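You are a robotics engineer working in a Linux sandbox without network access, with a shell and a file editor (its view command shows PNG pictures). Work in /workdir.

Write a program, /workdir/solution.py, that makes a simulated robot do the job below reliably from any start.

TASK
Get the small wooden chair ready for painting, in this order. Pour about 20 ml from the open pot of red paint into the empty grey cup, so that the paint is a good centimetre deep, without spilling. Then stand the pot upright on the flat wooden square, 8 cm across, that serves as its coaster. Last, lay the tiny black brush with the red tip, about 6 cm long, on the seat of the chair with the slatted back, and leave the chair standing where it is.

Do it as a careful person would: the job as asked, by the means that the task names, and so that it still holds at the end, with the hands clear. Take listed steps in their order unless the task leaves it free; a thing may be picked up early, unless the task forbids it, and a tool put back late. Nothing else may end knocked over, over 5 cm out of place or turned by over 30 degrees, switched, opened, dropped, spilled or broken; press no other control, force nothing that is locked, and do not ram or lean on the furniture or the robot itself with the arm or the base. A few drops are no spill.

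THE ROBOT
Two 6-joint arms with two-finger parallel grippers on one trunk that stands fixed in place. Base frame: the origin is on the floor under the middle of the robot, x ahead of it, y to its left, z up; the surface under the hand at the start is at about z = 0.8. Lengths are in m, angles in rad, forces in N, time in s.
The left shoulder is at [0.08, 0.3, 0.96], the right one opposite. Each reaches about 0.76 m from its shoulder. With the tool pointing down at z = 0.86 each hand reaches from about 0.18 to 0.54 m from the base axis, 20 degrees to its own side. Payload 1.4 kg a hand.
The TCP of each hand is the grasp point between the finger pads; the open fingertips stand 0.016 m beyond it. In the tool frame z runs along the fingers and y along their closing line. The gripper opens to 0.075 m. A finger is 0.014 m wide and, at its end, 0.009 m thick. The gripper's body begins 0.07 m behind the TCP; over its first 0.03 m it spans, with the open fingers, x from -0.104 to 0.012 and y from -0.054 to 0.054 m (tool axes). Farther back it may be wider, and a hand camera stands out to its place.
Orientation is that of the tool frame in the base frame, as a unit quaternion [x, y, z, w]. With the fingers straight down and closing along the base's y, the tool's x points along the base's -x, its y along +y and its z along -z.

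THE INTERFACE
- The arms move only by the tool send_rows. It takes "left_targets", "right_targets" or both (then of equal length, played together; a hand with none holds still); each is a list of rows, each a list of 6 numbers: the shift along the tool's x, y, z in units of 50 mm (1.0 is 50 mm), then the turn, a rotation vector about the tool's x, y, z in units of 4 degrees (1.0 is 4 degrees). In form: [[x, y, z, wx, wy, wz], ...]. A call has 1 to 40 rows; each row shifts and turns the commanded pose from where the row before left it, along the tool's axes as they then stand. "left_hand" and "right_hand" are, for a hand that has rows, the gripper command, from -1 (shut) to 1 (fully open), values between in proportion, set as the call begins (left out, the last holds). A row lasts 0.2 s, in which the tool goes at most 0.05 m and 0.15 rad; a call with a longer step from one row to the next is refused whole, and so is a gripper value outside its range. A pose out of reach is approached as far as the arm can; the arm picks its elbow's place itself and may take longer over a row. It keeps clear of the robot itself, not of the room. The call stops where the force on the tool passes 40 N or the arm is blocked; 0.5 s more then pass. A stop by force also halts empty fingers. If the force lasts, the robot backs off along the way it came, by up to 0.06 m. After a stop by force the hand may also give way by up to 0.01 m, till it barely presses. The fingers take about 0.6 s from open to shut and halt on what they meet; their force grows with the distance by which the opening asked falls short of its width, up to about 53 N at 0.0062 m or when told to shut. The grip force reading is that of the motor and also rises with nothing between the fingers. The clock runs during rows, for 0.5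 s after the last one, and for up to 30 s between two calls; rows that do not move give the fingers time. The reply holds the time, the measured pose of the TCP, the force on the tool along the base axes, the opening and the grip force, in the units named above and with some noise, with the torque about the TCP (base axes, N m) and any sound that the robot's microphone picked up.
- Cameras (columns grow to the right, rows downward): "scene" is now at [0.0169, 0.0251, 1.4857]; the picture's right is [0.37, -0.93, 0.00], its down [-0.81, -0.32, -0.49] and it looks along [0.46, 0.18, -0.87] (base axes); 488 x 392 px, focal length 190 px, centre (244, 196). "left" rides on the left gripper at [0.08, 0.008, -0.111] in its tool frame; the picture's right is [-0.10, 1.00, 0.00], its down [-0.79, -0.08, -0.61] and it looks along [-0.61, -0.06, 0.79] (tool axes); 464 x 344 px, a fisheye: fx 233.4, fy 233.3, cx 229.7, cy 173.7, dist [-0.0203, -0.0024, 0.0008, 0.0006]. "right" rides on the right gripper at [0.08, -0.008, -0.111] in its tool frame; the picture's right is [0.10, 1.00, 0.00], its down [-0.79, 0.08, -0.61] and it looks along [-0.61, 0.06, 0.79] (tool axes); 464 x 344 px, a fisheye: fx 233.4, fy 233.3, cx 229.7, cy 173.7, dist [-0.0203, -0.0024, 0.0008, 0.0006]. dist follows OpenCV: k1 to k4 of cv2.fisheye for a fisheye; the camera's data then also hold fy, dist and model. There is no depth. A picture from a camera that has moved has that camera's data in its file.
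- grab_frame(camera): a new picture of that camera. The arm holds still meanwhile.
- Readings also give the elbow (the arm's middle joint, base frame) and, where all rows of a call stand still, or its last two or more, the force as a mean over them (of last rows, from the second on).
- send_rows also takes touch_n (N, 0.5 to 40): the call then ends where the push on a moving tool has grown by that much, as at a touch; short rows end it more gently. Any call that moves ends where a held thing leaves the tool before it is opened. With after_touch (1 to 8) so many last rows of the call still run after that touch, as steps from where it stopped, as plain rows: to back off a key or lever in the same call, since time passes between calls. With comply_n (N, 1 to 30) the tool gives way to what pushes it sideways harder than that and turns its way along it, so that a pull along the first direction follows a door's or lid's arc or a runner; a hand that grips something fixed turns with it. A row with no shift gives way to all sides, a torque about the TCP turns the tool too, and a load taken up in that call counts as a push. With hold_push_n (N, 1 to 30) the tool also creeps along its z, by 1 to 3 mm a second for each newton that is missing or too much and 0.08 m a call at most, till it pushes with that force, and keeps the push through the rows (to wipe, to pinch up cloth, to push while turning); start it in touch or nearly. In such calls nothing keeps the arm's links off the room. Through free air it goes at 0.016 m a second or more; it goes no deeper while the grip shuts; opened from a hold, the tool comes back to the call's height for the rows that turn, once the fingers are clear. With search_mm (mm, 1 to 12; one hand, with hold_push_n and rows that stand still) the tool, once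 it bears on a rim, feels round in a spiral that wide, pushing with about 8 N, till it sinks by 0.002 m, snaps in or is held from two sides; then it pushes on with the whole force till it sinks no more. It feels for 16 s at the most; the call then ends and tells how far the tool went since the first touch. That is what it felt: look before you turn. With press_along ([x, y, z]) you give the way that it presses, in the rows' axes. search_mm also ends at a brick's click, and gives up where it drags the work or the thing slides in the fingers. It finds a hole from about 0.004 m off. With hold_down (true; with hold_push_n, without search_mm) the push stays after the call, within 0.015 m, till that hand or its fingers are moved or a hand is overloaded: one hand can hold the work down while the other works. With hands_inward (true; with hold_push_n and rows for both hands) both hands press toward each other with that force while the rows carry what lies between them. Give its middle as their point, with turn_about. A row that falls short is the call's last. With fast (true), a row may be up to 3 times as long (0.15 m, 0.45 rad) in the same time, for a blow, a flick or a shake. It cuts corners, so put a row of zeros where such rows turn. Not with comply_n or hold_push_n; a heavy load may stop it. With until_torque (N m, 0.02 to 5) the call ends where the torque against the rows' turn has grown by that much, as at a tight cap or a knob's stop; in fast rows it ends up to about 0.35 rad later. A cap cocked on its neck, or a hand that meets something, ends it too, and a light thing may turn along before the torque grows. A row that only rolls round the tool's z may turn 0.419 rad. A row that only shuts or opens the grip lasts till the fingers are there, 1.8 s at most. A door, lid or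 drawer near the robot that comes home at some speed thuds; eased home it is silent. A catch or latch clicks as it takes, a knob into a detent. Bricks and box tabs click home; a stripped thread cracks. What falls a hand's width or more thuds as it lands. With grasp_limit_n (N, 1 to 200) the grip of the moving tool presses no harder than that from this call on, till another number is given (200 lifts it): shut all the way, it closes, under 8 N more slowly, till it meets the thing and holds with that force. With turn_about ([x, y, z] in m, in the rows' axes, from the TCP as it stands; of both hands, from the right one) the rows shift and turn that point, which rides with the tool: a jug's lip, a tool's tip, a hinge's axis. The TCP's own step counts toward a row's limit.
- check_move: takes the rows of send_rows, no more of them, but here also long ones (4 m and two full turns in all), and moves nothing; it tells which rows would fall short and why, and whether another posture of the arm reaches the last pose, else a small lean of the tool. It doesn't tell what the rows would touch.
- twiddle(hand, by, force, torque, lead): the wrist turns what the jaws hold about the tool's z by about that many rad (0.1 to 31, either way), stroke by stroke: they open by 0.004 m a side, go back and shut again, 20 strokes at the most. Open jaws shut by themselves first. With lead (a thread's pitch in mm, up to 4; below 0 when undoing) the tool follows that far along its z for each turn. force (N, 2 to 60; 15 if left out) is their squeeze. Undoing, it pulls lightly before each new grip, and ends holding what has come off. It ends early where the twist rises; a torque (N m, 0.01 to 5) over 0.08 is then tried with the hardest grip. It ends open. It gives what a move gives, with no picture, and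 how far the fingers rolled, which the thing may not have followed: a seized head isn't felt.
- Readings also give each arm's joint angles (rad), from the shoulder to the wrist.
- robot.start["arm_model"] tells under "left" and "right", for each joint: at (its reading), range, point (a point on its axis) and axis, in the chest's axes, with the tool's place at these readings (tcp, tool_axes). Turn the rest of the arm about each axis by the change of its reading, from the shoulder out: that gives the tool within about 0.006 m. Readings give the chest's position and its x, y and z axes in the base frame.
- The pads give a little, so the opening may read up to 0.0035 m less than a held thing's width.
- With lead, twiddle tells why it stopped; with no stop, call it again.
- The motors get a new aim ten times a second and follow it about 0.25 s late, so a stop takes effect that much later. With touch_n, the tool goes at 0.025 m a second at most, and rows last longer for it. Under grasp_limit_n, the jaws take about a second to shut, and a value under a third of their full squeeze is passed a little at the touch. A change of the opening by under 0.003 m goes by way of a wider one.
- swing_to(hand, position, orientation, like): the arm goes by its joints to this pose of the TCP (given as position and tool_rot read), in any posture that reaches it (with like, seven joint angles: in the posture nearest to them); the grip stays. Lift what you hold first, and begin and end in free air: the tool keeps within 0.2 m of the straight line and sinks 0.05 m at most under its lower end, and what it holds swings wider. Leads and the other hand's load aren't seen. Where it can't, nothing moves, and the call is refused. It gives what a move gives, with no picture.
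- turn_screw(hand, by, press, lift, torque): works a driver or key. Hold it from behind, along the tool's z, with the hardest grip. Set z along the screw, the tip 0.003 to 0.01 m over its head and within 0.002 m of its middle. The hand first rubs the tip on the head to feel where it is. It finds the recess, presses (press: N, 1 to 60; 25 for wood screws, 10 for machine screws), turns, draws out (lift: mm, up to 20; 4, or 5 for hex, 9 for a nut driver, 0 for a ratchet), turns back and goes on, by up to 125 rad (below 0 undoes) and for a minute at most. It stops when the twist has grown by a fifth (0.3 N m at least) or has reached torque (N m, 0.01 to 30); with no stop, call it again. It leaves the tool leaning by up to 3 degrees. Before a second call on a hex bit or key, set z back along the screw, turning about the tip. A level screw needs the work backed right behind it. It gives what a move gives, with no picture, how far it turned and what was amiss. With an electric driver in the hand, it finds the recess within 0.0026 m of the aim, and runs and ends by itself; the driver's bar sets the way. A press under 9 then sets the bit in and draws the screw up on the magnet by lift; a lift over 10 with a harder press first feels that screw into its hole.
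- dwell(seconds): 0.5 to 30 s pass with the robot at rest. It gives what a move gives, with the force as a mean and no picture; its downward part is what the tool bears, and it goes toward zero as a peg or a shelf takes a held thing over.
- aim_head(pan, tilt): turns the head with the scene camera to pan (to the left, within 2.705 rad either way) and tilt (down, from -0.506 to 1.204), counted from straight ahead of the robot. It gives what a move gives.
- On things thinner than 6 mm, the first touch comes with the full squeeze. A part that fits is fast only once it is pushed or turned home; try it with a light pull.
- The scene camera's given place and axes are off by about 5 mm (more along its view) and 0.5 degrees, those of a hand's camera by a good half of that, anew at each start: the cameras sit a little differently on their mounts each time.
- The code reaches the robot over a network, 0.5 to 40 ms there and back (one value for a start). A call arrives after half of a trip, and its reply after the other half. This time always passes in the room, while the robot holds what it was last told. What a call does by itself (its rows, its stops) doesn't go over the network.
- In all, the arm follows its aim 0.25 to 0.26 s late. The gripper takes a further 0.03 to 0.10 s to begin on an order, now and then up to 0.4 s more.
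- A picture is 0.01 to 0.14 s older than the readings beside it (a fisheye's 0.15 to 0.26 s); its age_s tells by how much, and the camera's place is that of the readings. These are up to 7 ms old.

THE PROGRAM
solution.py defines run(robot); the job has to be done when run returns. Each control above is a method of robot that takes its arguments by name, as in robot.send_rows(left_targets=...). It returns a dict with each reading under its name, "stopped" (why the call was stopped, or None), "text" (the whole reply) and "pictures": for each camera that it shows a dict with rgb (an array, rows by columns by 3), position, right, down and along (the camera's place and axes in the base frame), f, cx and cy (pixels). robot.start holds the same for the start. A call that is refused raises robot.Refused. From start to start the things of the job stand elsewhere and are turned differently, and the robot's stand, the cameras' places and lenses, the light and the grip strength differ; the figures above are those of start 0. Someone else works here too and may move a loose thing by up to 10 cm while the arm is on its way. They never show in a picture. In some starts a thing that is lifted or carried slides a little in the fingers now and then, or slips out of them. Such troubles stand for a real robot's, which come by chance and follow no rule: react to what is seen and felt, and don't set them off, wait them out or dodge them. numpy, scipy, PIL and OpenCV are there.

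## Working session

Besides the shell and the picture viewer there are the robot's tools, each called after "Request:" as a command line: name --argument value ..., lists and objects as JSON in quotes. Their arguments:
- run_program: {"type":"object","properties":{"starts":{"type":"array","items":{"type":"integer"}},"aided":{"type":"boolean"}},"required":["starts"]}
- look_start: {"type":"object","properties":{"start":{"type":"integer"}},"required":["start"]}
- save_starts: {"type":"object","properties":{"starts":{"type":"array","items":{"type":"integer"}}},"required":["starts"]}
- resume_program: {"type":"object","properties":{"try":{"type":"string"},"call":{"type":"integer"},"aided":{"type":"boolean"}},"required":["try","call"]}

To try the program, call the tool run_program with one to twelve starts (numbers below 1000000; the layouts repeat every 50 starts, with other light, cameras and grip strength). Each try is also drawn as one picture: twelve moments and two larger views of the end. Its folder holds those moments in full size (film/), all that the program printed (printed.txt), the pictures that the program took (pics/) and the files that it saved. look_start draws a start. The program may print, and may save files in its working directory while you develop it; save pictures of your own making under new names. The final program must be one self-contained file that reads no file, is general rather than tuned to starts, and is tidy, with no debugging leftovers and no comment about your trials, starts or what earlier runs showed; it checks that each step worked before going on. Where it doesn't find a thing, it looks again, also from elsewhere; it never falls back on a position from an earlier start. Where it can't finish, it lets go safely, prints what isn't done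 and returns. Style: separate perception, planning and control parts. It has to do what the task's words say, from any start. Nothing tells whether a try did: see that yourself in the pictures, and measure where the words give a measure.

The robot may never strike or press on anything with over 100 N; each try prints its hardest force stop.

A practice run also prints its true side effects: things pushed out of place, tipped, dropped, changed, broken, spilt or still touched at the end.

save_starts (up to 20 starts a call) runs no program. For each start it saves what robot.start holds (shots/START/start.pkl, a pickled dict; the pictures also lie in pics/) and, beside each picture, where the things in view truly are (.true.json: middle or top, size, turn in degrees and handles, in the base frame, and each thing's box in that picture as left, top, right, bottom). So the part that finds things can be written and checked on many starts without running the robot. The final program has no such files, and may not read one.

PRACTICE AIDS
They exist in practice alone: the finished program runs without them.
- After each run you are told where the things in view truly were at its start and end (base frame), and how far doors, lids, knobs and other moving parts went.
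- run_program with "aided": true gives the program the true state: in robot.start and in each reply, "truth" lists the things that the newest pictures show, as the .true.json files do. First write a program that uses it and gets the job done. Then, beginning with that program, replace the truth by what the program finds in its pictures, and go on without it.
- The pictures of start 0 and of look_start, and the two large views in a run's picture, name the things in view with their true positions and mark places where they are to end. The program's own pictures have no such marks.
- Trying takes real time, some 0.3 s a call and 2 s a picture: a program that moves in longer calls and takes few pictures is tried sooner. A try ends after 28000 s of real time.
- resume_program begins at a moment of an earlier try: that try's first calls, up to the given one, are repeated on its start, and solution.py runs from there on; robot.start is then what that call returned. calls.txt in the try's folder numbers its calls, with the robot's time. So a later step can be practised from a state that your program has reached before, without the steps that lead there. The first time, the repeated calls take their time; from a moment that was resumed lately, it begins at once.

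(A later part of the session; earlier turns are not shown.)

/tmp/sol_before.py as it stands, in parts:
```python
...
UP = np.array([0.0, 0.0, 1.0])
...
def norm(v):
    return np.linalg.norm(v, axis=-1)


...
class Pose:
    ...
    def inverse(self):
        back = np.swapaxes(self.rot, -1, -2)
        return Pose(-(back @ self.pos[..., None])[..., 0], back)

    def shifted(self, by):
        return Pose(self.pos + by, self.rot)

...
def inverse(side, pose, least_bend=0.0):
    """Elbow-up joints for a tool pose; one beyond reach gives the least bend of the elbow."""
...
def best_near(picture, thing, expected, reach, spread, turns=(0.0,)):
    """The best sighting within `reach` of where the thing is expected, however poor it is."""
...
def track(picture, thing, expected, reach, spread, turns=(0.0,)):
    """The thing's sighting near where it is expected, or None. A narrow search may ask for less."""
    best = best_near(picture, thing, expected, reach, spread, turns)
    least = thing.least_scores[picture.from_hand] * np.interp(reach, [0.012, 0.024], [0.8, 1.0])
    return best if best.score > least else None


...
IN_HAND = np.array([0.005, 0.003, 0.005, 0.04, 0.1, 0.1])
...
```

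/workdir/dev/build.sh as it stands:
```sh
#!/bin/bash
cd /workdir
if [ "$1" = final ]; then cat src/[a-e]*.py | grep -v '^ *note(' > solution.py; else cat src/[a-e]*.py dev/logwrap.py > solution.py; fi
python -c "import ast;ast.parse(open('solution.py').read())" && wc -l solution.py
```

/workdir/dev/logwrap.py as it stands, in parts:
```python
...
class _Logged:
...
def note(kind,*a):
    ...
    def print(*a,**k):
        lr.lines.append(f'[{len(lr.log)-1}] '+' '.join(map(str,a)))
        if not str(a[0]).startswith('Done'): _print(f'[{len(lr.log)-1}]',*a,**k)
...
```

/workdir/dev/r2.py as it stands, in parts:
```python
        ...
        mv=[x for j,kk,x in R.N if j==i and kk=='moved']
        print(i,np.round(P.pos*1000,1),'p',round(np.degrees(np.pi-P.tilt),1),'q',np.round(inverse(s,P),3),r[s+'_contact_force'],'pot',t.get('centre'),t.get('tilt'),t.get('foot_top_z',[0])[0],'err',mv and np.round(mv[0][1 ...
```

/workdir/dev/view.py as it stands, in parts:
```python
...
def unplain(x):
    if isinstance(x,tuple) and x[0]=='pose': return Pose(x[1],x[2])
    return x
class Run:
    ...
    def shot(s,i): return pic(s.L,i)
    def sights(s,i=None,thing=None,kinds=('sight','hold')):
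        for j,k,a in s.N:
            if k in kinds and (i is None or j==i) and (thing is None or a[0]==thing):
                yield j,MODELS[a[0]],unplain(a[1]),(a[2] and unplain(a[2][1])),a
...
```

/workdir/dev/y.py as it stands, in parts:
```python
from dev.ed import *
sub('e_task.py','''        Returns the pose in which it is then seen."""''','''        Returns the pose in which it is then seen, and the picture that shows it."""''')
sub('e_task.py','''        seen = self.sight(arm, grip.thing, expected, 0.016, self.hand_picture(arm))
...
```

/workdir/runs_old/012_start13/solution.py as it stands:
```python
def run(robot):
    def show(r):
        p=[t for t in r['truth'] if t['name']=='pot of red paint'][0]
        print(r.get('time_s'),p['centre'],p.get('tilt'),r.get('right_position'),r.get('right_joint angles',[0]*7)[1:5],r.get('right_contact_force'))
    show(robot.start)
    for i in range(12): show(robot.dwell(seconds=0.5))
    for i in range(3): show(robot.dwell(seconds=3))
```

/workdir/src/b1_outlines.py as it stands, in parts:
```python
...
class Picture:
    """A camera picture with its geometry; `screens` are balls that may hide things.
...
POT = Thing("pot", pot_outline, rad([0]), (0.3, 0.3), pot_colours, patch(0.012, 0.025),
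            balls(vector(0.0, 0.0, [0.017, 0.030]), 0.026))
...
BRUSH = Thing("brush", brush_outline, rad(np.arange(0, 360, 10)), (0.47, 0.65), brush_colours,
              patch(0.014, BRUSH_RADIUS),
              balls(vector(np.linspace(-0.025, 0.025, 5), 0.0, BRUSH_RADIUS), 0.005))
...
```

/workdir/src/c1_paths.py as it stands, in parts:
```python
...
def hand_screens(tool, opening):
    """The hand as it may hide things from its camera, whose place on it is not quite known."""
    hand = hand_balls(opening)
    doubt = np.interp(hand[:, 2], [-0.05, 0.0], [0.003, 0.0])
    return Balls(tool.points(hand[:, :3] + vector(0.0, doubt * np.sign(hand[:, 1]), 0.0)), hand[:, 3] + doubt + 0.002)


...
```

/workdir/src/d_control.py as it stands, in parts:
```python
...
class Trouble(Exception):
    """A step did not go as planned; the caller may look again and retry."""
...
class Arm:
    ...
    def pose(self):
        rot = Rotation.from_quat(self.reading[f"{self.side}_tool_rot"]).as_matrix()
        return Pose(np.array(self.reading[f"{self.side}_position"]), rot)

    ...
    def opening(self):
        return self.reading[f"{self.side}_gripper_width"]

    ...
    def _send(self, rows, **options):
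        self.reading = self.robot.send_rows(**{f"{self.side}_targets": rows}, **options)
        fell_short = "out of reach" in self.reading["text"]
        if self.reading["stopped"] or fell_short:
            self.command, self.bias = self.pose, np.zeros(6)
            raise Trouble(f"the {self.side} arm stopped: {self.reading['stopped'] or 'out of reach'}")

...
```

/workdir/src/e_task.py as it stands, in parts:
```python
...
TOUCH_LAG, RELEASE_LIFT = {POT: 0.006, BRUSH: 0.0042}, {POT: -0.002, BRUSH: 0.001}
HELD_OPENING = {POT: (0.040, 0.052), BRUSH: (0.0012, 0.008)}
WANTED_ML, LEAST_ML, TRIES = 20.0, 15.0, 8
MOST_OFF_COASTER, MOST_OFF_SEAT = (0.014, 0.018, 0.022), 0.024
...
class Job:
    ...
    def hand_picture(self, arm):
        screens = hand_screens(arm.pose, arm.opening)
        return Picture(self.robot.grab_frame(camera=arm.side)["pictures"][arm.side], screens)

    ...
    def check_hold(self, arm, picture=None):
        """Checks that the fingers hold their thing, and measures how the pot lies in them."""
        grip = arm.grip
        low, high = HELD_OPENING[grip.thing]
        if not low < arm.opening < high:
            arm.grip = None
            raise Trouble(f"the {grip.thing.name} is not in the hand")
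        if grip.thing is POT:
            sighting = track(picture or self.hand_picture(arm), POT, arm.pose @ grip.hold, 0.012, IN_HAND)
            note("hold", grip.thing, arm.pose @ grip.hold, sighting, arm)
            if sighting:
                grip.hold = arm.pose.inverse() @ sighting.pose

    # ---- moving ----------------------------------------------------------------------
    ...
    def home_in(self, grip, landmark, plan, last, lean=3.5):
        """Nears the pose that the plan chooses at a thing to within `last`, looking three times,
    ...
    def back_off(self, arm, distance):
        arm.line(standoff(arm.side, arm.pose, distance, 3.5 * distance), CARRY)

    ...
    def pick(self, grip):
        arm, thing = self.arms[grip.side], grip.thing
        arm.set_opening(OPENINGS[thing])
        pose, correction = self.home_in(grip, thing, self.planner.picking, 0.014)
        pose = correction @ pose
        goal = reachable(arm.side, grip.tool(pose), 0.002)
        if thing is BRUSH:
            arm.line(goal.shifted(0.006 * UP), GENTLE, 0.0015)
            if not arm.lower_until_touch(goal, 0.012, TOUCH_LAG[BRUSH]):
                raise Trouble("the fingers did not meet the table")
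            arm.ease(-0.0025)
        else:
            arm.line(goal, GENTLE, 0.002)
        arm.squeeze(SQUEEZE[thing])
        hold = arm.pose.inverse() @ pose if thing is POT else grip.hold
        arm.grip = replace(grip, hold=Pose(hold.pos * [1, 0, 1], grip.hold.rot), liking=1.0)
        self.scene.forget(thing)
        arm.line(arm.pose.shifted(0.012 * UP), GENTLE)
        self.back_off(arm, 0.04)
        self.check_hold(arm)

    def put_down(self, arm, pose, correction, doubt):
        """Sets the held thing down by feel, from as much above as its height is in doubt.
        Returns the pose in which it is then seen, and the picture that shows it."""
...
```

```bash
cd /workdir; python -m dev.view 026_start23 -132,-137,137,139,-22,22,143,154 90; grep -n "hold" runs/026_start2[0-5]/notes.txt | awk '{print $1,$4,$6,$7,$8,$9}' | awk '$2=="NONE" || $2<0.45' | head -30; cat src/b1_outlines.py | sed -n 1,290p
```

```text
runs/026_start20/notes.txt:34:[60] 0.41 0.88 d[0.5,-0.1,0.8] r[-0.1,0.1,-0.1] w45.3
runs/026_start20/notes.txt:38:[62] 0.42 0.88 d[-0.,-0.,-0.1] r[-0.,-0.,-0.] w45.3
runs/026_start20/notes.txt:48:[70] 0.43 0.88 d[0.3,0.1,-0.2] r[-0.1,0.,-0.1] w45.2
runs/026_start20/notes.txt:51:[72] 0.43 0.87 d[-0.1,-0.3,0.3] r[0.,0.,0.] w45.2
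runs/026_start20/notes.txt:54:[75] 0.44 0.88 d[-0.4,-0.,-0.2] r[-0.1,0.1,-0.1] w45.0
runs/026_start21/notes.txt:46:[52] 0.44 0.91 d[-0.2,-0.1,-0.5] r[-0.1,-0.,-0.] w45.5
runs/026_start21/notes.txt:49:[54] 0.44 0.89 d[0.4,-0.4,0.1] r[0.1,0.,0.] w45.5
runs/026_start21/notes.txt:69:[69] 0.44 0.90 d[-0.,0.1,-0.2] r[-0.,0.,-0.1] w45.3
runs/026_start21/notes.txt:71:[71] 0.43 0.89 d[0.1,0.,0.] r[-0.2,-0.1,-0.] w45.3
runs/026_start23/notes.txt:32:[57] 0.44 0.93 d[-1.8,-1.5,1.1] r[-0.1,0.1,-0.] w46.2
runs/026_start23/notes.txt:35:[59] 0.43 0.93 d[-1.2,-0.2,1.] r[-0.2,-0.,-0.1] w46.2
runs/026_start23/notes.txt:40:[61] 0.44 0.92 d[0.,-0.2,-0.4] r[0.,0.1,0.] w46.2
runs/026_start23/notes.txt:50:[69] 0.37 0.92 d[1.,0.4,-0.9] r[0.1,-0.6,0.2] w45.9
runs/026_start23/notes.txt:53:[71] 0.38 0.93 d[0.1,0.1,0.] r[0.1,0.9,0.] w45.9
runs/026_start23/notes.txt:64:[80] 0.44 0.93 d[1.1,0.,-0.2] r[0.,0.2,0.] w46.0
runs/026_start23/notes.txt:67:[82] 0.41 0.92 d[0.8,-0.3,0.1] r[0.2,0.5,0.1] w46.0
runs/026_start23/notes.txt:70:[84] 0.37 0.91 d[0.7,0.,-0.] r[0.1,-0.5,0.2] w45.8
runs/026_start23/notes.txt:73:[86] 0.37 0.90 d[0.3,-0.1,0.1] r[0.,0.1,0.1] w45.8
runs/026_start23/notes.txt:105:[137] NONE    
runs/026_start24/notes.txt:33:[34] 0.40 0.89 d[-0.4,0.4,-0.2] r[-0.1,0.2,0.] w45.4
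runs/026_start24/notes.txt:36:[36] 0.41 0.89 d[0.5,-0.3,0.] r[0.,-0.1,-0.] w45.4
runs/026_start24/notes.txt:53:[49] 0.43 0.88 d[0.,-0.2,0.1] r[0.,-0.,-0.] w45.0
runs/026_start24/notes.txt:55:[51] 0.44 0.88 d[-0.2,0.1,-0.1] r[0.1,-0.1,0.] w44.9
runs/026_start25/notes.txt:35:[56] 0.41 0.93 d[-0.3,-0.,-0.6] r[-0.1,0.2,0.1] w46.1
runs/026_start25/notes.txt:39:[58] 0.43 0.93 d[0.3,-0.,0.3] r[0.1,0.,0.1] w46.1
runs/026_start25/notes.txt:41:[60] 0.43 0.92 d[-0.5,0.1,-0.1] r[-0.,0.2,0.1] w46.1
runs/026_start25/notes.txt:43:[62] 0.40 0.93 d[0.4,0.1,0.1] r[-0.1,-0.1,-0.1] w46.0
runs/026_start25/notes.txt:46:[64] 0.35 0.93 d[-0.1,-0.2,-0.2] r[0.,-0.,-0.] w46.0
runs/026_start25/notes.txt:49:[66] 0.34 0.92 d[-0.2,0.2,0.1] r[-0.,-0.1,-0.1] w46.0
runs/026_start25/notes.txt:52:[68] 0.35 0.93 d[0.1,-0.3,0.1] r[-0.1,0.1,0.] w46.0


# ======================================================================================
# Perception: outline models of the things, sought in and fitted to the pictures
# ======================================================================================

# Colour contrasts, as weights on red, green and blue after dividing by the table's colour.
DARK = -np.ones(3) / 3
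RED = np.array([1.0, -1.0, 0.0])
WARM = np.array([1.0, 0.0, -1.0])

CLOSE_RANGE, DISC_SPOTS = 0.55, 40


def table_points(step, x=(0.26, 0.80), y=(-0.42, 0.54)):
    return vector(*grid(np.arange(*x, step), np.arange(*y, step)), TABLE_Z)


class Picture:
    """A camera picture with its geometry; `screens` are balls that may hide things.
    `glare` is the share of the table that is overexposed, which falsifies its colour."""

    def __init__(self, shot, screens=NO_BALLS):
        axes = np.array([shot["right"], shot["down"], shot["along"]]).T
        self.camera = Pose(np.array(shot["position"]), Rotation.from_matrix(axes).as_matrix())
        self.focal = np.array([shot["f"], shot.get("fy", shot["f"])])
        self.centre = np.array([shot["cx"], shot["cy"]])
        self.lens = shot.get("dist")
        self.from_hand = self.lens is not None
        self.screens = screens
        self.colours = shot["rgb"].astype(np.float32)
        table = table_points(0.015)
        samples = self.sample(self.project(table[self.shows(table)]))
        bright = samples[samples.min(axis=1) >= np.median(samples.min(axis=1))]
        self.colours /= np.median(bright, axis=0)
        self.glare = np.mean(samples.max(axis=1) > 250)

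    def project(self, points):
        local = (points - self.camera.pos) @ self.camera.rot
        if self.from_hand:
            angle = np.arctan2(norm(local[..., :2]), local[..., 2])
            bent = angle * np.polyval([*self.lens[::-1], 1.0], angle ** 2)
            flat = unit(local[..., :2]) * bent[..., None]
        else:
            flat = local[..., :2] / np.maximum(local[..., 2:], 1e-3)
        return self.centre + self.focal * flat

    def pixel_size(self, point):
        return norm(point - self.camera.pos) / self.focal[0]

    def sample(self, pixels, image=None):
        image = self.colours if image is None else image
        count = pixels.size // 2
        padded = np.resize(pixels.astype(np.float32), (count // 1024 + 1, 1024, 2))
        values = cv2.remap(image, padded, None, cv2.INTER_LINEAR, borderMode=cv2.BORDER_REPLICATE)
        return values.reshape((-1,) + image.shape[2:])[:count].reshape(
            pixels.shape[:-1] + image.shape[2:])

    def shows(self, points):
        """Which points lie inside the picture with no screen in front of them."""
        pixels = self.project(points)
        seen = ((pixels > 2) & (pixels < np.array(self.colours.shape[1::-1]) - 3)).all(axis=-1)
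        seen &= not self.from_hand or norm(pixels - self.centre) < 0.98 * self.focal[0]
        return seen & ~self.screens.hide(points, self.camera.pos)

    def behind(self, screens):
        """The same picture with further screens."""
        picture = copy.copy(self)
        picture.screens = self.screens + screens
        return picture


def edge(points, inward, contrast, eye, reverse=-1.0):
    """Outline samples: the point, the way across the edge, the contrast that rises that way,
    and how much the reverse contrast counts (-1: against the edge, 1: just as well)."""
    across = unit(np.cross(np.gradient(points, axis=0), points - eye))
    across *= np.sign(dot(across, inward))[:, None]
    return np.hstack([points, across, np.tile([*contrast, reverse], (len(points), 1))])


def arc(radius, height, middle, half_span, count=16):
    return radius * heading(middle + np.linspace(-half_span, half_span, count)) + height * UP


def grazing_angle(radius, height, flare, eye):
    """How far round from the eye's side a round wall, widening upward by `flare`, is seen."""
    return np.arccos(np.clip((radius + flare * (eye[2] - height)) / norm(eye[:2]), -1.0, 1.0))


def pot_outline(eye):
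    """The red label, the red neck ring and the far side of the rim."""
    facing, half = azimuth_of(eye), grazing_angle(POT_RADIUS, 0.0, 0.0, eye)
    parts = [edge(arc(POT_RADIUS, POT_LABEL[0], facing, 0.8 * half), UP, 4 * RED, eye),
             edge(arc(POT_RADIUS, POT_LABEL[1], facing, 0.8 * half), -UP, 4 * RED, eye),
             edge(arc(POT_NECK[0], POT_NECK[1], facing, 0.8 * half), UP, 4 * RED, eye)]
    rim = arc(POT_NECK[0], POT_HEIGHT, facing + np.pi, np.pi - half, 20)
    parts.append(edge(rim, POT_HEIGHT * UP - rim, 4 * RED + 2 * DARK, eye))
    for outward in heading(facing + np.array([-half, half])):
        side = POT_RADIUS * outward + np.linspace(0.007, 0.024, 10)[:, None] * UP
        parts.append(edge(side, -outward, 4 * RED, eye))
    if norm(eye) > CLOSE_RANGE:
        return parts
    mouth = arc(POT_MOUTH, POT_HEIGHT - 0.0005, facing + np.pi, 1.2, 16)
    mouth = edge(mouth, mouth - POT_HEIGHT * UP, 8 * RED, eye)
    return [np.vstack([parts[0], parts[4]]), np.vstack([parts[1], parts[5]]), parts[2], np.vstack([parts[3], mouth])]


def cup_outline(eye):
    """The dark opening behind the near lip, the lip round the far side and, from close by,
    the tapering wall and its foot. Where light falls on them they outshine the table."""
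    flare = (CUP_WALL[1] - CUP_WALL[0]) / CUP_HEIGHT
    facing, half = azimuth_of(eye), grazing_angle(CUP_WALL[0], 0.0, flare, eye)
    close = norm(eye) < CLOSE_RANGE
    parts = []
    for quarter in range(4):
        outer = close and quarter > 0
        lip = arc(CUP_RADIUS - CUP_LIP, CUP_HEIGHT - CUP_LIP, facing + quarter * np.pi / 2, 0.73, 16)
        part = edge(lip, -lip * [1, 1, 0], (5 if close else 8) * DARK, eye, 0.7 if outer else -1.0)
        part[:, :3] += part[:, 3:6] * (-CUP_LIP if outer else CUP_LIP)
        parts.append(part)
    if not close:
        return [parts[0], np.vstack(parts[1:])]
    if half > 1.0:
        heights = np.linspace(0.004, 0.036, 20)[:, None]
        wall = [edge((CUP_WALL[0] + flare * heights) * outward + heights * UP, -outward, 5 * DARK, eye, 0.8)
                for outward in heading(facing + np.array([-half, half]))]
        wall.append(edge(arc(CUP_WALL[0], 0.0005, facing, 0.8 * half, 14), UP, 5 * DARK, eye, 0.8))
        parts.append(np.vstack(wall))
    return parts


def coaster_outline(eye):
    """The top face and, from close by, the foot of each darker side that faces the eye."""
    corners = vector([1, -1, -1, 1], [1, 1, -1, -1], 0) * (COASTER_HALF + (0.0,))
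    parts = []
    for a, b in zip(corners, np.roll(corners, 1, axis=0)):
        foot = a + np.linspace(0.08, 0.92, 14)[:, None] * (b - a)
        top = foot + COASTER_HEIGHT * UP
        if norm(eye) < CLOSE_RANGE and dot(unit(eye - a), unit(a + b)) > 0.25:
            parts.append(np.vstack([edge(top, -(a + b), 7 * WARM - 4 * DARK, eye),
                                    edge(foot[1::2], UP, 7 * WARM + 4 * DARK, eye, 0.0)]))
        else:
            parts.append(edge(top, -(a + b), 9 * WARM, eye))
    return parts


def brush_outline(eye):
    """Both sides and both ends of the black handle, and the red tip, which points along x."""
    ahead, middle = np.array([1.0, 0.0, 0.0]), BRUSH_RADIUS * UP
    aside = np.interp(norm(eye), [0.3, 0.7], [0.88, 1.05]) * BRUSH_RADIUS * unit(np.cross(ahead, eye))
    handle = np.linspace(BRUSH_HANDLE[0] + 0.002, BRUSH_HANDLE[1] - 0.002, 12)[:, None] * ahead
    tip = np.linspace(BRUSH_HANDLE[1] + 0.003, BRUSH_HALF - 0.007, 4)[:, None] * ahead
    span = np.linspace(-0.4, 0.4, 4)[:, None] * aside + 0.95 * np.cross(aside, ahead)
    parts = [edge(middle + handle + s * aside, -s * aside, 4 * DARK, eye) for s in (-1, 1)]
    parts.append(np.vstack([edge(middle + tip + 1.3 * s * aside, -s * aside, 6 * RED, eye)
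                            for s in (-1, 1)]))
    parts.append(np.vstack([edge(middle + BRUSH_HANDLE[0] * ahead + span, ahead, 4 * DARK, eye),
                            edge(middle + BRUSH_HANDLE[1] * ahead + span, ahead, 6 * RED, eye)]))
    return parts


def beam(start, end, half_x, half_y):
    start, end = np.array(start), np.array(end)
    return Block(Pose((start + end) / 2, align(UP, unit(end - start))),
                 (half_x, half_y, norm(end - start) / 2))


def chair_timbers():
    """The seat, the legs and the back, each as a list of blocks; the chair faces along x."""
    def rake(y, z):
        return np.interp(z, [SEAT_HEIGHT, CHAIR_HEIGHT], CHAIR_BACK), y, z

    seat = [beam((0, 0, SEAT_HEIGHT - 0.007), (0, 0, SEAT_HEIGHT), *SEAT_HALF)]
    legs = [beam((x, y, 0), (x, y, SEAT_HEIGHT), 0.005, 0.005)
            for x in (0.029, CHAIR_BACK[0]) for y in (-0.0295, 0.0295)]
    back = [beam(rake(y, SEAT_HEIGHT), rake(y, CHAIR_HEIGHT), 0.0045, 0.0055) for y in (-0.0295, 0.0295)]
    back += [beam(rake(0, z - 0.007), rake(0, z + 0.007), 0.0015, 0.0295) for z in (0.108, 0.133, 0.156)]
    return seat, legs, back


def chair_outline(eye):
    """The silhouette of the seat, of the legs and of the back. From low down, the back
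    stands against whatever is behind the table, which may be more brown than it is."""
    groups = chair_timbers()
    blocks = sum(groups, [])
    parts = []
    for group, reverse in zip(groups, (-1.0, -1.0, 0.4 if eye[2] < 0.25 else -1.0)):
        samples = np.vstack([edge(line, block.pose.pos - line, 7 * WARM + 1.5 * DARK, eye, reverse)
                             for block in group for line in block.ridges(0.006)])
        beside = samples[:, :3] - 0.004 * norm(eye) * samples[:, 3:6]
        parts.append(samples[~np.any([block.hide(beside, eye) for block in blocks], axis=0)])
    return parts


def pot_colours(spots):
    return (spots @ RED).max(axis=-1) > 0.15


def vividness(spots):
    return np.ptp(spots, axis=-1) / (spots.max(axis=-1) + 0.25)


def cup_colours(spots):
    """A mouth that is grey all over, unlike the lids with their coloured dabs."""
    vivid = vividness(spots[..., :DISC_SPOTS, :])
    return (vivid.max(axis=-1) < 0.25) & (np.median(vivid, axis=-1) < 0.18) & used_cup_colours(spots)


def used_cup_colours(spots):
    """A mouth that is shaded but not black, with neither green nor blue in it."""
    mouth = spots[..., :DISC_SPOTS, :]
    darkest, lighter = np.percentile(-mouth @ DARK, [0, 85], axis=-1)
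    return ((mouth @ RED).min(axis=-1) > -0.08) & (darkest < 0.38) & (lighter > 0.24)


def close_cup_colours(spots):
    """Grey from mouth to foot, but for some paint."""
    grey = (vividness(spots) < 0.19) & (spots @ WARM < 0.06)
    paint = spots @ RED > 0.4 * spots[..., 0]
    lighter = np.percentile(-spots[..., :DISC_SPOTS, :] @ DARK, 85, axis=-1)
    return (np.mean(grey | paint, axis=-1) > 0.88) & (np.mean(grey, axis=-1) > 0.6) & (lighter > 0.18)


def coaster_colours(spots):
    """Pale wood, more yellow than the chair's."""
    warm, red = np.median(spots @ WARM, axis=-1), np.median(spots @ RED, axis=-1)
    return ((spots @ WARM).min(axis=-1) > 0.02) & (red < 0.75 * warm) & (red < 0.2)


def brush_colours(spots):
    """A dark middle with bare table round it."""
    around = spots[..., 1:, :]
    darker = spots[..., 0, :] @ DARK - np.percentile(around @ DARK, 30, axis=-1) > 0.1
    return darker & (np.percentile(np.abs(around @ RED), 50, axis=-1) < 0.035)


def chair_colours(spots):
    red = np.median(spots @ RED, axis=-1)
    return (red > 0.04) & (red < 0.25)


def patch(half, height):
    return vector(*grid([0.0, -half, half], [0.0, -half, half]), height)


def disc(radius, height):
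    index = np.arange(DISC_SPOTS)
    return radius * np.sqrt(index / DISC_SPOTS)[:, None] * heading(2.4 * index) + height * UP


def balls(centres, radius):
    return np.column_stack([centres, np.full(len(centres), radius)])


@dataclass(eq=False)
class Thing:
    """A kind of thing; its frame stands under its middle, on what it rests on.

    `outline` gives its edges as seen from an eye in that frame, `yaws` are the turns worth
    trying, `least_scores` are the poorest fits to accept from the head and from a hand,
    `colours` tests the colours at `spots`, and `body` is a set of balls that fills it.
    """
    name: str
    outline: callable
    yaws: np.ndarray
    least_scores: tuple
    colours: callable
    spots: np.ndarray
    body: np.ndarray

    @property
    def middle(self):
        return self.spots[0]


POT = Thing("pot", pot_outline, rad([0]), (0.3, 0.3), pot_colours, patch(0.012, 0.025),
            balls(vector(0.0, 0.0, [0.017, 0.030]), 0.026))
CUP = Thing("cup", cup_outline, rad([0]), (0.55, 0.49), cup_colours,
            np.vstack([disc(0.022, CUP_HEIGHT), disc(0.016, 0.012)]),
            balls(vector(0.0, 0.0, [0.018, 0.034]), 0.029))
COASTER = Thing("coaster", coaster_outline, rad(np.arange(0, 90, 10)), (0.35, 0.3), coaster_colours,
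                patch(0.018, COASTER_HEIGHT), balls(patch(0.024, 0.0), 0.018))
BRUSH = Thing("brush", brush_outline, rad(np.arange(0, 360, 10)), (0.47, 0.65), brush_colours,
              patch(0.014, BRUSH_RADIUS),
              balls(vector(np.linspace(-0.025, 0.025, 5), 0.0, BRUSH_RADIUS), 0.005))
CHAIR = Thing("chair", chair_outline, rad(np.arange(0, 360, 12)), (0.3, 0.34), chair_colours,
              patch(0.018, SEAT_HEIGHT),
              balls(np.vstack([patch(0.027, z)[[4, 5, 7, 8]] for z in (0.012, 0.037, 0.062)]
                              + [vector(-0.041, *grid([-0.022, 0.022], [0.09, 0.122, 0.155]))]), 0.022))
THINGS = (POT, CUP, COASTER, BRUSH, CHAIR)
```

View /workdir/pics/a.png

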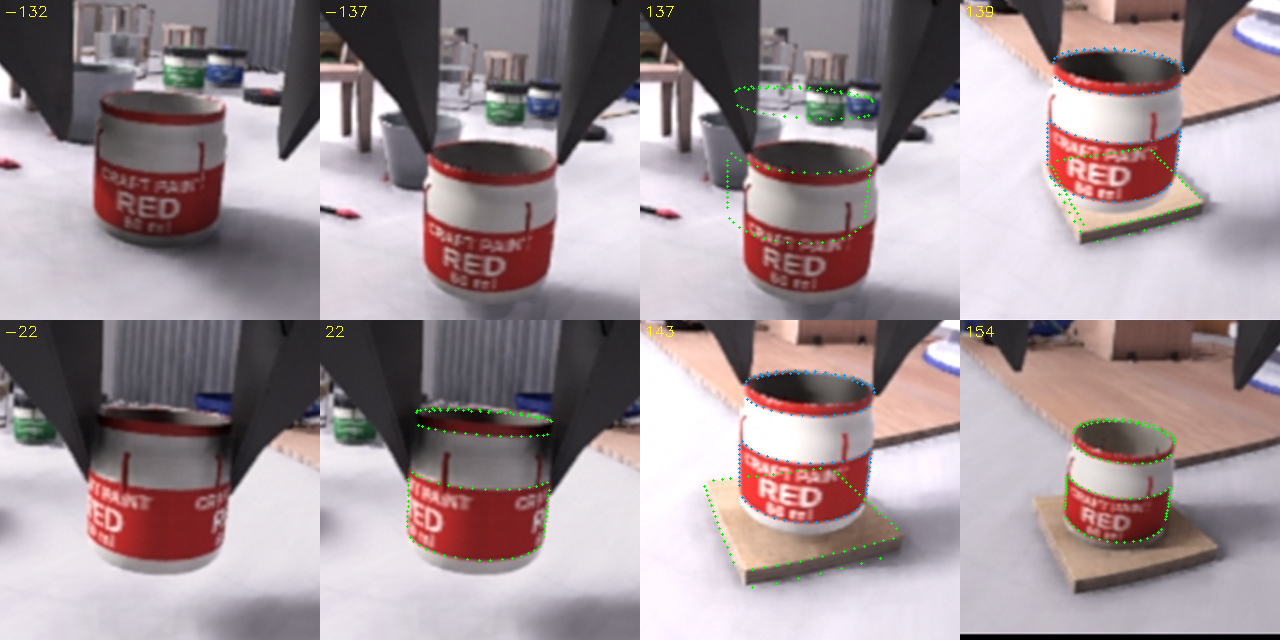

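```bash
cd /workdir; ls runs runs_old | tr '\n' ' '; echo; cat > dev/s1.py <<'E'
import glob,re,numpy as np
for d in sorted(glob.glob('runs_old/*')+glob.glob('runs/*'),key=lambda x:x.split('/')[1]):
    try: T=open(d+'/notes.txt').read().split('\n')
    except Exception: continue
    out=[]
    for k,l in enumerate(T):
        m=re.match(r'\[(\d+)\] hold (\w+) (NONE|[\d.]+ vis [\d.]+ d\[(.*?)\] r\[(.*?)\]) w(.*)',l)
        if m:
            if m[3]=='NONE': out.append(l); continue
            dd=np.array(eval('['+m[4]+']')); r=np.array(eval('['+m[5]+']'))
            if abs(dd[2])>3.5 or np.linalg.norm(dd)>6.5 or np.linalg.norm(r)>4: out.append(l+'   <'+T[k-1][:28])
        elif 'not in the hand' in l or 'stopped' in l: out.append(l+'   <'+T[k-1][:40])
    print(d.split('/')[1], len(T), '' if not out else '\n    '+'\n    '.join(out[:6]))
E
python dev/s1.py | cut -c1-150 | awk 'BEGIN{ORS=""} /^0/{print " " $1; next} {print "\n" $0 "\n"}' | grep -v '^$' | tail -120
```

```text
runs: 002_start0 003_start13 004_start13 005_start13 006_start0 006_start1 007_start1 007_start10 007_start2 007_start3 007_start4 007_start5 007_start6 007_start7 007_start8 007_start9 008_start11 009_start12 009_start13 009_start16 009_start18 009_start19 010_start12 010_start13 010_start16 010_start18 010_start19 011_start10 011_start13 011_start14 011_start17 015_start13 015_start15 019_start0 019_start14 019_start2 020_start1 020_start3 020_start4 020_start5 020_start6 020_start7 021_start11 021_start12 021_start16 021_start17 021_start4 021_start8 022_start13 022_start15 022_start18 022_start19 022_start9 023_start50 023_start51 023_start52 023_start54 023_start55 023_start60 023_start64 023_start67 024_start101 024_start104 024_start114 024_start51 024_start63 025_start56 025_start58 025_start61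 025_start66 026_start20 026_start21 026_start22 026_start23 026_start24 026_start25  runs_old: 012_start13 013_start13 014_start13 015_start1 015_start14 019_start1 021_start10 021_start9 
 008_start11 009_start12 009_start13 009_start16
    [113] hold pot NONE w44.8
    [190] hold brush 0.56 vis 0.47 d[-7.,7.,-0.4] r[-0.1,-0.,0.2] w3.3   <[180] sight brush 0.98 vis 1
    [192] hold brush 0.70 vis 0.33 d[7.3,-3.5,0.1] r[0.,0.1,-0.] w3.3   <[190] hold brush 0.56 vis 0.
 009_start18 009_start19
    [72] hold pot NONE w45.2
    [74] hold pot NONE w45.2
    [76] hold pot NONE w45.1
    [87] hold pot NONE w45.1
    [89] hold pot NONE w45.1
    [91] hold pot NONE w45.1
 010_start12
    [135] hold brush 0.66 vis 0.65 d[-17.1,-6.3,0.2] r[0.2,-0.4,-0.1] w3.5   <[126] sight brush 0.89 vis 1
    [137] hold brush 0.76 vis 0.40 d[2.9,-12.8,-0.2] r[0.3,0.1,0.1] w3.5   <[135] hold brush 0.66 vis 0.
 010_start13
    [35] Trying again: the right arm stopped: stopped in row 21 (right hand): the arm was blocked; the commanded pose is now the measured one.   <[33]
 010_start16
    [95] hold brush 0.62 vis 0.50 d[-8.1,9.3,-0.6] r[-0.1,-0.,0.1] w3.4   <[82] sight brush 0.98 vis 0.
    [97] hold brush 0.78 vis 0.35 d[7.6,-3.9,0.2] r[0.,0.1,-0.] w3.4   <[95] hold brush 0.62 vis 0.5
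 010_start18 010_start19 011_start10
    [28] hold pot 0.41 vis 0.91 d[-0.1,-0.2,-1.8] r[2.2,-3.8,-0.2] w45.3   <[26] tilt [35.6,36.2]
    [30] hold pot 0.39 vis 0.90 d[0.2,0.3,-1.4] r[2.1,-3.8,-0.2] w44.8   <[28] tilt [42.2,46.2]
    [95] hold brush 0.86 vis 0.50 d[4.2,-11.4,-0.] r[0.,0.,-0.1] w3.5   <[91] hold brush 0.99 vis 0.2
    [97] hold brush 0.87 vis 0.30 d[-4.5,9.7,0.3] r[-0.,-0.,0.] w3.5   <[95] replan 0.6 0.
 011_start13
    [24] hold pot NONE w45.5
    [34] hold pot NONE w45.5
    [45] hold pot NONE w45.3
 011_start14 011_start17
    [160] hold brush 0.97 vis 0.40 d[-6.2,2.9,-0.4] r[-0.1,-0.1,0.1] w3.3   <[150] sight brush 0.94 vis 1
 015_start1
    [238] hold brush NONE w0.0
    [238] Trying again: the brush is not in the hand.   <[238] hold brush NONE w0.0
 015_start13 015_start14
    [216] hold brush 0.84 vis 0.53 d[-2.4,-11.5,-0.3] r[0.,-0.,-0.] w3.5   <[213] travel 45. 44.8 71.
    [259] hold brush 0.95 vis 0.40 d[0.2,6.6,-0.2] r[-0.2,-0.,-0.] w3.7   <[249] sight brush 0.95 vis 1
    [277] hold brush NONE w3.7
    [277] Trying again: the brush is not in the hand.   <[277] hold brush NONE w3.7
 015_start15
    [125] Trying again: the left arm stopped: stopped in row 7 (left hand): the held thing left the tool; the commanded pose is now the measured one. 
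    [146] hold pot 0.43 vis 0.88 d[-1.6,1.2,1.8] r[-2.6,-4.9,-0.1] w44.8   <[144] travel 45. 16.7 16.7
 019_start0 019_start1
    [22] hold pot 0.51 vis 0.93 d[1.,0.2,4.1] r[-0.,0.1,0.] w46.2   <[17] sight pot 0.47 vis 1.00
 019_start14 019_start2 020_start1 020_start3
    [23] Trying again: the left arm stopped: stopped in row 10 (left hand): the held thing left the tool; the commanded pose is now the measured one. 
    [146] hold pot 0.73 vis 0.88 d[0.,-0.2,-3.2] r[1.4,-3.9,0.2] w44.2   <[144] travel 45. 26.2 26.2
 020_start4 020_start5 020_start6 020_start7 021_start10
    [26] hold pot 0.46 vis 0.93 d[-0.4,-0.1,-1.6] r[2.2,-3.6,-0.1] w45.6   <[24] travel 45. 53.7 53.7
    [62] hold pot 0.31 vis 0.90 d[-7.9,-6.4,-10.] r[2.5,-3.1,-0.2] w43.5   <[56] sight pot 0.53 vis 1.00
 021_start11 021_start12 021_start16 021_start17 021_start4 021_start8 021_start9 022_start13 022_start15
    [26] hold pot 0.31 vis 0.86 d[1.1,1.6,-6.4] r[-3.4,1.9,-0.] w45.0   <[23] travel 45. 35.9 103.6
 022_start18 022_start19
    [21] Trying again: the right arm stopped: stopped in row 7 (right hand): the held thing left the tool; the commanded pose is now the measured one.
    [65] hold pot 0.39 vis 1.00 d[1.,-0.1,-3.1] r[1.,-4.8,0.6] w45.2   <[63] tilt [44.5,44.5]
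    [81] hold pot 0.60 vis 0.99 d[0.8,1.,-1.5] r[-4.3,0.4,-0.8] w44.7   <[78] travel 45. 59.3 110.1
    [83] hold pot 0.52 vis 1.00 d[-0.1,0.8,-2.6] r[-4.7,0.3,0.2] w44.7   <[81] travel 45. 35.1 35.1
 022_start9 023_start50 023_start51 023_start52 023_start54 023_start55 023_start60 023_start64
    [59] hold pot 0.34 vis 0.91 d[0.1,-0.4,-6.7] r[-0.4,-10.9,-0.1] w44.7   <[57] travel 45. 39.2 39.2
 023_start67 024_start101 024_start104 024_start114 024_start51 024_start63
    [22] hold pot 0.61 vis 0.89 d[-2.4,-0.2,-9.9] r[-0.4,-0.,0.] w45.7   <[17] sight pot 0.63 vis 1.00
 025_start56 025_start58 025_start61 025_start66 026_start20 026_start21
    [22] Trying again: the left arm stopped: stopped in row 8 (left hand): the held thing left the tool; the commanded pose is now the measured one.  
    [116] hold pot 0.66 vis 0.93 d[-0.5,-2.3,-20.7] r[-5.9,-3.2,-0.2] w43.0   <[111] sight pot 0.70 vis 1.0
 026_start22 026_start23
    [137] hold pot NONE w42.9
    [139] hold pot 0.63 vis 0.93 d[4.8,-4.1,-20.6] r[-0.7,-0.2,0.] w42.9   <[137] travel 45. 4. 29. 29. 
 026_start24 026_start25
```

```bash
cd /workdir; cat dev/lib.py | head -60; cat > dev/s2.py <<'E'
from dev.view import *
import multiprocessing as mp
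def job(name):
    R=Run(name); out=[]
    for j,m,e,p,a in R.sights(thing='pot',kinds=('hold',)):
        arm=a[3]; P=Picture(R.shot(j),hand_screens(unplain(arm[2]),arm[3]))
        s=[best_near(P,POT,e.shifted(-f*UP),0.012,IN_HAND) for f in (0,0.018)]
        out.append((name,j,s[0].score,s[1].score,(s[0].pose.pos-e.pos)[2]*1000,(s[1].pose.pos-e.pos)[2]*1000,arm[3]*1000))
    return out
if __name__=='__main__':
    names=[d[5:] for d in sorted(glob.glob('runs/02[2-6]*'))]
    A=sum(mp.Pool(2).map(job,names),[])
    print(len(A))
    for a in A:
        if a[3]>0.75*a[2] and abs(a[4]-a[5])>4 or abs(a[4])>8: print(a[0],a[1],np.round(a[2:],2))
E
export OMP_NUM_THREADS=1 OPENBLAS_NUM_THREADS=1; time python -m dev.s2
```

```text
from dev.tools import *
import sys,time,glob
for f in sorted(glob.glob('/workdir/src/[a-e]*.py')): exec(compile(open(f).read(),f,'exec'))
NAMES={'pot':'pot of red paint','cup':'paint mixing cup','coaster':'seat blank','brush':'stubby brush','chair':'small wooden chair'}
MODELS={m.name:m for m in (POT,CUP,COASTER,BRUSH,CHAIR)}
def tpose(T,n):
    t=T.get(NAMES[n])
    if t is None: return None
    p=on_table(t['centre'][0],t['centre'][1],rad(t['yaw']))
    return p@Pose(np.zeros(3),yawed(np.pi/2))@Pose(np.array([.007,0,0])) if n=='chair' else p
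def overlay(shot,items,centre=None,r=50,out=300,pic=None):
    pic=pic or Picture(shot)
    c=pic.project(items[0][1].point(items[0][0].middle) if centre is None else centre)
    im=crop(shot['rgb'],c[0],c[1],r,out).copy(); k=out/(2*r)
    for (m,pose),col in zip(items,[(0,255,0),(0,160,255),(255,255,0),(255,0,255),(0,255,255)]*3):
        s,_,_=visible_outline(pic,m,pose)
        if len(s):
            for u in (pic.project(pose.points(s[:,:3]))-c)*k+out/2: cv2.circle(im,(int(round(u[0])),int(round(u[1]))),1,col,-1)
    return im
np.set_printoptions(precision=3,suppress=True,linewidth=170)
561
022_start19 44 [ 0.33  0.33  0.21 -5.77 45.4 ]
022_start19 46 [ 0.36  0.37 -0.21 -5.43 45.4 ]
022_start19 57 [ 0.34  0.32  0.63 -4.53 45.6 ]
022_start9 27 [ 0.36  0.3  -0.22 -5.7  45.3 ]
023_start52 24 [ 0.36  0.31  0.49 -4.57 46.7 ]
024_start104 26 [ 0.42  0.36  0.11 -5.07 45.6 ]
024_start63 22 [  0.61   0.62  -9.86 -11.35  45.7 ]
026_start20 90 [ 0.48  0.41  0.48 -5.18 44.9 ]
026_start21 116 [  0.66   0.69 -20.68 -21.12  43.  ]
026_start23 137 [  0.06   0.61   0.43 -21.57  42.9 ]
026_start23 139 [  0.63   0.69 -20.61 -21.42  42.9 ]
real	3m25.909s
user	5m49.345s
sys	0m1.877s
```

```bash
cd /workdir; cat > dev/x.py <<'E'
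from dev.ed import *
sub('e_task.py','''        """Checks that the fingers hold their thing, and measures how the pot lies in them."""
''','''        """Checks that the fingers hold their thing, and measures how the pot lies in them.
        Returns how far it has sunk; it may have slid down to where its neck catches."""
''')
sub('e_task.py','''        if grip.thing is POT:
            sighting = track(picture or self.hand_picture(arm), POT, arm.pose @ grip.hold, 0.012, IN_HAND)
            note("hold", grip.thing, arm.pose @ grip.hold, sighting, arm)
            if sighting:
                grip.hold = arm.pose.inverse() @ sighting.pose
''','''        expected = arm.pose @ grip.hold
        if grip.thing is POT:
            picture = picture or self.hand_picture(arm)
            sighting = (track(picture, POT, expected, 0.012, IN_HAND)
                        or track(picture, POT, expected.shifted(-0.018 * UP), 0.012, IN_HAND))
            note("hold", grip.thing, expected, sighting, arm)
            if sighting:
                grip.hold = arm.pose.inverse() @ sighting.pose
        return expected.pos[2] - (arm.pose @ grip.hold).pos[2]
''')
sub('e_task.py','''        pose, correction = self.home_in(grip, thing, self.planner.picking, 0.014)
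        pose = correction @ pose
''','''        planned, correction = self.home_in(grip, thing, self.planner.picking, 0.014)
        pose = correction @ planned
''')
sub('e_task.py','''        self.back_off(arm, 0.04)
        self.check_hold(arm)
''','''        self.back_off(arm, 0.04)
        if self.check_hold(arm) > MOST_SLIDE:
            self.put_down(arm, planned, correction, 0.007)
            raise Trouble(f"the {thing.name} slid in the fingers and has been put back")
''')
sub('e_task.py','''HELD_OPENING = {POT: (0.040, 0.052), BRUSH: (0.0012, 0.008)}
''','''HELD_OPENING, MOST_SLIDE = {POT: (0.040, 0.052), BRUSH: (0.0012, 0.008)}, 0.009
''')
E
python -m dev.x; dev/build.sh; cat runs/026_start23/calls.txt | sed -n 130,140p | cut -c1-150; cat runs/026_start21/notes.txt | sed -n '/\[10[0-9]\]/,/\[135\]/p' | cut -c1-140
```

```text
2076 solution.py
130 332.8 s grab_frame
131 335.5 s send_rows
132 335.5 s grab_frame
133 337.8 s send_rows
134 339.9 s send_rows
135 341.8 s send_rows
136 343.8 s send_rows
137 343.8 s grab_frame
138 349.9 s send_rows
139 350.0 s grab_frame
140 353.3 s send_rows
[100] sight pot 0.62 vis 1.00 d[-0.,2.9,-2.] r[1.7,0.2,-0.] w75.0
[102] travel 45. 4. 129.9 85. 85.
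[104] scene cup[424.,156.,-13.] coaster[626.,17.,-48.] brush[456.,240.,-155.] chair[553.,228.,-126.] pot[374.,303.,-72.]
[104] fetch pot left pitch 44 lean 0 stop None
[105] plan 1.
[105] travel 45. 4. 79.1 60.4 65.7
[107] sight pot 0.63 vis 1.00 d[3.2,-3.9,-7.1] r[2.6,-0.,0.] w75.0
[107] sight cup 0.66 vis 1.00 d[-6.3,-10.2,-4.6] r[0.6,-1.1,-0.1] w75.0
[107] plan 1.
[107] travel 45. 4. 66.5 22.3 22.3
[109] sight pot 0.71 vis 1.00 d[1.3,0.2,2.3] r[0.9,0.1,0.] w75.0
[111] sight pot 0.70 vis 1.00 d[0.5,-0.7,0.7] r[0.1,-0.1,-0.] w75.0
[116] hold pot 0.66 vis 0.93 d[-0.5,-2.3,-20.7] r[-5.9,-3.2,-0.2] w43.0
[116] plan 0.7
[116] travel 45. 4. 11.7 11.7 78.5
[118] hold pot 0.66 vis 0.92 d[0.2,0.3,-2.5] r[0.1,-0.8,0.] w42.9
[118] sight coaster 0.75 vis 0.70 d[2.6,-5.4,1.8] r[0.4,-0.9,-4.3] w42.9
[118] plan 0.6
[118] travel 45. 4. 66.6 27. 27.
[120] hold pot 0.73 vis 0.92 d[0.4,-0.3,0.1] r[0.1,0.2,0.] w42.9
[120] sight coaster 0.72 vis 0.71 d[1.4,-1.5,-0.2] r[1.,-0.6,0.5] w42.9
[122] hold pot 0.74 vis 0.92 d[-0.1,0.2,-0.1] r[0.1,0.1,0.] w42.9
[122] sight coaster 0.72 vis 0.70 d[0.9,-1.1,-0.7] r[0.5,0.2,0.] w42.9
[131] touch [4.1,-1.6,-1.8]
[132] eased [6.8,-2.3,-1.4]
[135] sight pot 0.69 vis 1.00 d[-1.3,0.2,0.6] r[0.6,0.1,0.] w74.8
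```

```bash
cd /workdir; cat > dev/s3.py <<'E'
import glob,re,numpy as np
for d in sorted(glob.glob('runs_old/0[2]*')+glob.glob('runs/0[2]*')+glob.glob('runs*/019*'),key=lambda x:x.split('/')[1]):
    T=open(d+'/notes.txt').read().split('\n'); cur=None; poured=False; out=[]
    for l in T:
        if 'Done: pouring' in l: poured=True
        m=re.match(r'\[(\d+)\] fetch pot (\w+) pitch (\d+)',l)
        if m: cur=(m[2][0],m[3]); seen=False
        if cur and 'sight pot' in l: seen=True
        if cur and seen and 'held thing left' in l: out.append(f"{cur[0]}{cur[1]}{'*' if poured else ''}:OUT"); cur=None
        m=re.match(r'\[(\d+)\] hold pot (NONE|[\d.]+ vis [\d.]+ d\[(.*?)\] r\[(.*?)\]) w(.*)',l)
        if m and cur:
            if seen: out.append(f"{cur[0]}{cur[1]}{'*' if poured else ''}:{m[3].split(',')[2] if m[3] else 'NONE'}/{m[5]}")
            cur=None
    print(d.split('/')[1][:3]+'_'+d.split('start')[1],*out,end=' | ')
E
python dev/s3.py
```

```text
019_0 l30:1.3/45.6 l5:1.1/45.8 r36*:0.7/45.0 | 019_1 r5:4.1/46.2 r15*:1.9/45.4 r10*:0.7/45.6 r44*:0.9/45.7 | 019_14 r30:0.6/45.6 l20:-0.1/45.5 r44*:0.4/44.7 | 019_2 r5:0.8/45.4 r50*:1.8/45.1 | 020_1 r5:0.1/45.6 r36*:0.7/44.3 | 020_3 l44:-0.8/44.8 l36:1.3/45.2 r5:1.2/46.4 r36*:0.8/44.5 | 020_4 r5:1.2/45.6 l50*:-1.8/44.1 | 020_5 r5:1.2/45.8 r44*:0.2/44.7 | 020_6 l5:0.7/46.4 r44*:-0.3/45.3 | 020_7 r44:0.1/45.1 l10:0.9/45.7 r36*:0.4/44.6 | 021_10 r15:0.6/45.7 l10:-10./43.5 l10:0.1/45.3 l15:0.8/45.6 l20:1.2/46.2 r30*:0.6/46.1 | 021_11 r5:1.2/46.8 | 021_12 r44:0.3/45.1 r5:0.9/45.9 | 021_16 r5:0.9/46.3 | 021_17 r36:0.6/45.7 l20:2.3/45.7 r36*:1.1/45.3 | 021_4 r5:0.4/46.1 l50*:-1.9/44.3 | 021_8 r5:0.5/46.4 r50*:-0.1/45.0 | 021_9 r5:0.7/46.3 r44*:0.7/44.6 r50*:2.3/44.7 r50*:1./44.6 r50*:1.2/45.1 r50*:2./44.6 r50*:1.7/44.7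 r50*:2.5/44.7 r50*:2.2/44.5 | 022_13 r10:1.8/45.8 | 022_15 r5:0.9/45.3 l56*:-0.6/44.6 | 022_18 r36:0.3/44.7 l5:1.7/44.9 r44*:0.6/45.5 | 022_19 r36:OUT r5:0.8/46.3 | 022_9 r5:1./45.3 r44*:0./44.9 | 023_50 l30:2.8/45.3 l5:0.7/45.4 r36*:0.2/44.8 | 023_51 r30:0.4/46.0 r5:0.7/45.5 r44*:0.1/45.4 | 023_52 r5:1.3/46.7 r50*:0.6/45.3 | 023_54 r5:1.3/45.9 r50*:-1.1/44.7 | 023_55 r5:2.2/46.2 r44*:0./44.8 | 023_60 r15:0.2/45.6 | 023_64 r25:0.6/46.2 l15:-0.1/45.1 l15:0.4/46.3 r44*:-0.2/44.8 r50*:0.4/44.6 | 023_67 r25:0.3/46.0 | 024_101 r30:1./46.6 r5:1./46.1 r44*:0.7/45.6 | 024_104 r5:0.9/45.6 r50*:-0.3/45.3 | 024_114 r30:0.4/45.4 l15:-0.2/45.3 r44*:0.3/44.9 | 024_51 r30:0.4/45.9 r5:0.3/45.4 r44*:0.2/44.3 | 024_63 r10:-9.9/45.7 | 025_56 l5:0.6/46.2 r44*:-0.4/44.6 r44*:-0.1/44.5 | 025_58 r5:0.1/45.5 r44*:-0.5/45.1 | 025_61 r5:1.4/45.6 | 025_66 r5:0.6/46.8 r30*:0.6/45.9 r30*:0.9/45.7 | 026_20 r36:0.3/45.6 l5:0.3/45.3 r44*:-0.2/44.9 | 026_21 l5:OUT l5:0.6/46.5 l44*:-20.7/43.0 | 026_22 r30:0.3/45.2 l10:0.3/45.2 r50*:0.7/45.2 | 026_23 r44:-0.3/44.9 l5:1.1/46.2 r44*:NONE/42.9 | 026_24 r10:0.8/45.4 | 026_25 r36:0.9/45.7 r5:0.1/46.1 r36*:-0.7/44.7 | 
```

```bash
cd /workdir; cat > dev/y.py <<'E'
from dev.view import *
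for name,idx in (('026_start23',range(133,138)),('026_start21',range(112,117)),('026_start23',range(18,23)),('026_start21',range(18,23)),('026_start20',range(18,23))):
    R=Run(name); print(name)
    for i in idx:
        n,k,r=R.L[i]
        side=[s for s in ('left','right') if k and (s+'_targets' in k or k.get('camera')==s)]
        if side and n=='send_rows':
            s=side[0]; print(' ',i,len(k[s+'_targets']),r['time_s'],r[s+'_position'],r[s+'_gripper_width'],r[s+'_grasp_force'],r[s+'_contact_force'],r['text'][r['text'].find('sound'):][:80] if 'sound' in r['text'] else '')
E
python -m dev.y
```

```text
026_start23
  133 7 337.8 [0.4639, 0.0283, 0.8463] 0.0754 0.1 [-2.2, -4.3, 1.6] 
  134 1 339.9 [0.4669, 0.0314, 0.8493] 0.0447 30.3 [-3.5, -3.1, -0.2] 
  135 7 341.8 [0.466, 0.0302, 0.8595] 0.0447 30.9 [-0.3, -0.2, -2.6] 
  136 7 343.8 [0.444, 0.0103, 0.8871] 0.0429 29.0 [3.5, 3.1, -1.0] 
026_start21
  112 7 297.6 [0.3762, 0.3001, 0.8329] 0.075 0.1 [-0.4, 0.2, 2.2] 
  113 1 299.5 [0.3754, 0.3, 0.8313] 0.0447 29.3 [0.1, 1.1, 1.2] 
  114 7 301.4 [0.3748, 0.3004, 0.8435] 0.0445 29.5 [-2.9, -0.2, -2.3] 
  115 7 303.4 [0.3567, 0.3202, 0.8733] 0.043 27.6 [2.4, -0.8, -3.2] 
026_start23
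  18 7 60.5 [0.569, -0.0141, 0.8456] 0.0751 0.0 [-5.1, -2.2, 0.8] 
  19 1 62.9 [0.5697, -0.0122, 0.8458] 0.0449 30.9 [-3.9, -3.0, 0.9] 
  20 7 64.8 [0.5679, -0.0132, 0.8544] 0.0449 30.3 [0.0, -0.5, -3.2] 
  21 7 66.8 [0.5428, -0.0296, 0.8801] 0.0449 29.6 [5.5, 4.4, -2.0] 
026_start21
  18 6 63.2 [0.436, 0.0073, 0.8332] 0.0747 0.1 [4.4, -3.5, -0.6] 
  19 5 64.7 [0.4364, 0.0072, 0.8287] 0.0747 0.2 [-5.0, 3.5, 0.8] 
  20 1 66.7 [0.4384, 0.0064, 0.8277] 0.0464 27.4 [0.0, -0.7, 2.0] 
  21 7 68.6 [0.4392, 0.006, 0.8378] 0.0464 27.4 [-0.2, 0.4, -2.1] 
  22 8 70.8 [0.4398, 0.0021, 0.8808] 0.0139 0.1 [-1.6, 1.2, 0.1] 
026_start20
  18 7 62.7 [0.5775, -0.0016, 0.8356] 0.075 0.0 [-7.0, -3.5, -0.6] 
  19 1 64.6 [0.58, 0.0003, 0.8366] 0.0456 27.1 [-1.7, -1.4, 1.1] 
  20 7 66.6 [0.5789, -0.0019, 0.8449] 0.0456 27.3 [0.2, 1.2, -3.2] 
  21 8 68.7 [0.5566, -0.0132, 0.8758] 0.0456 27.3 [5.5, 3.5, 0.2] 
```

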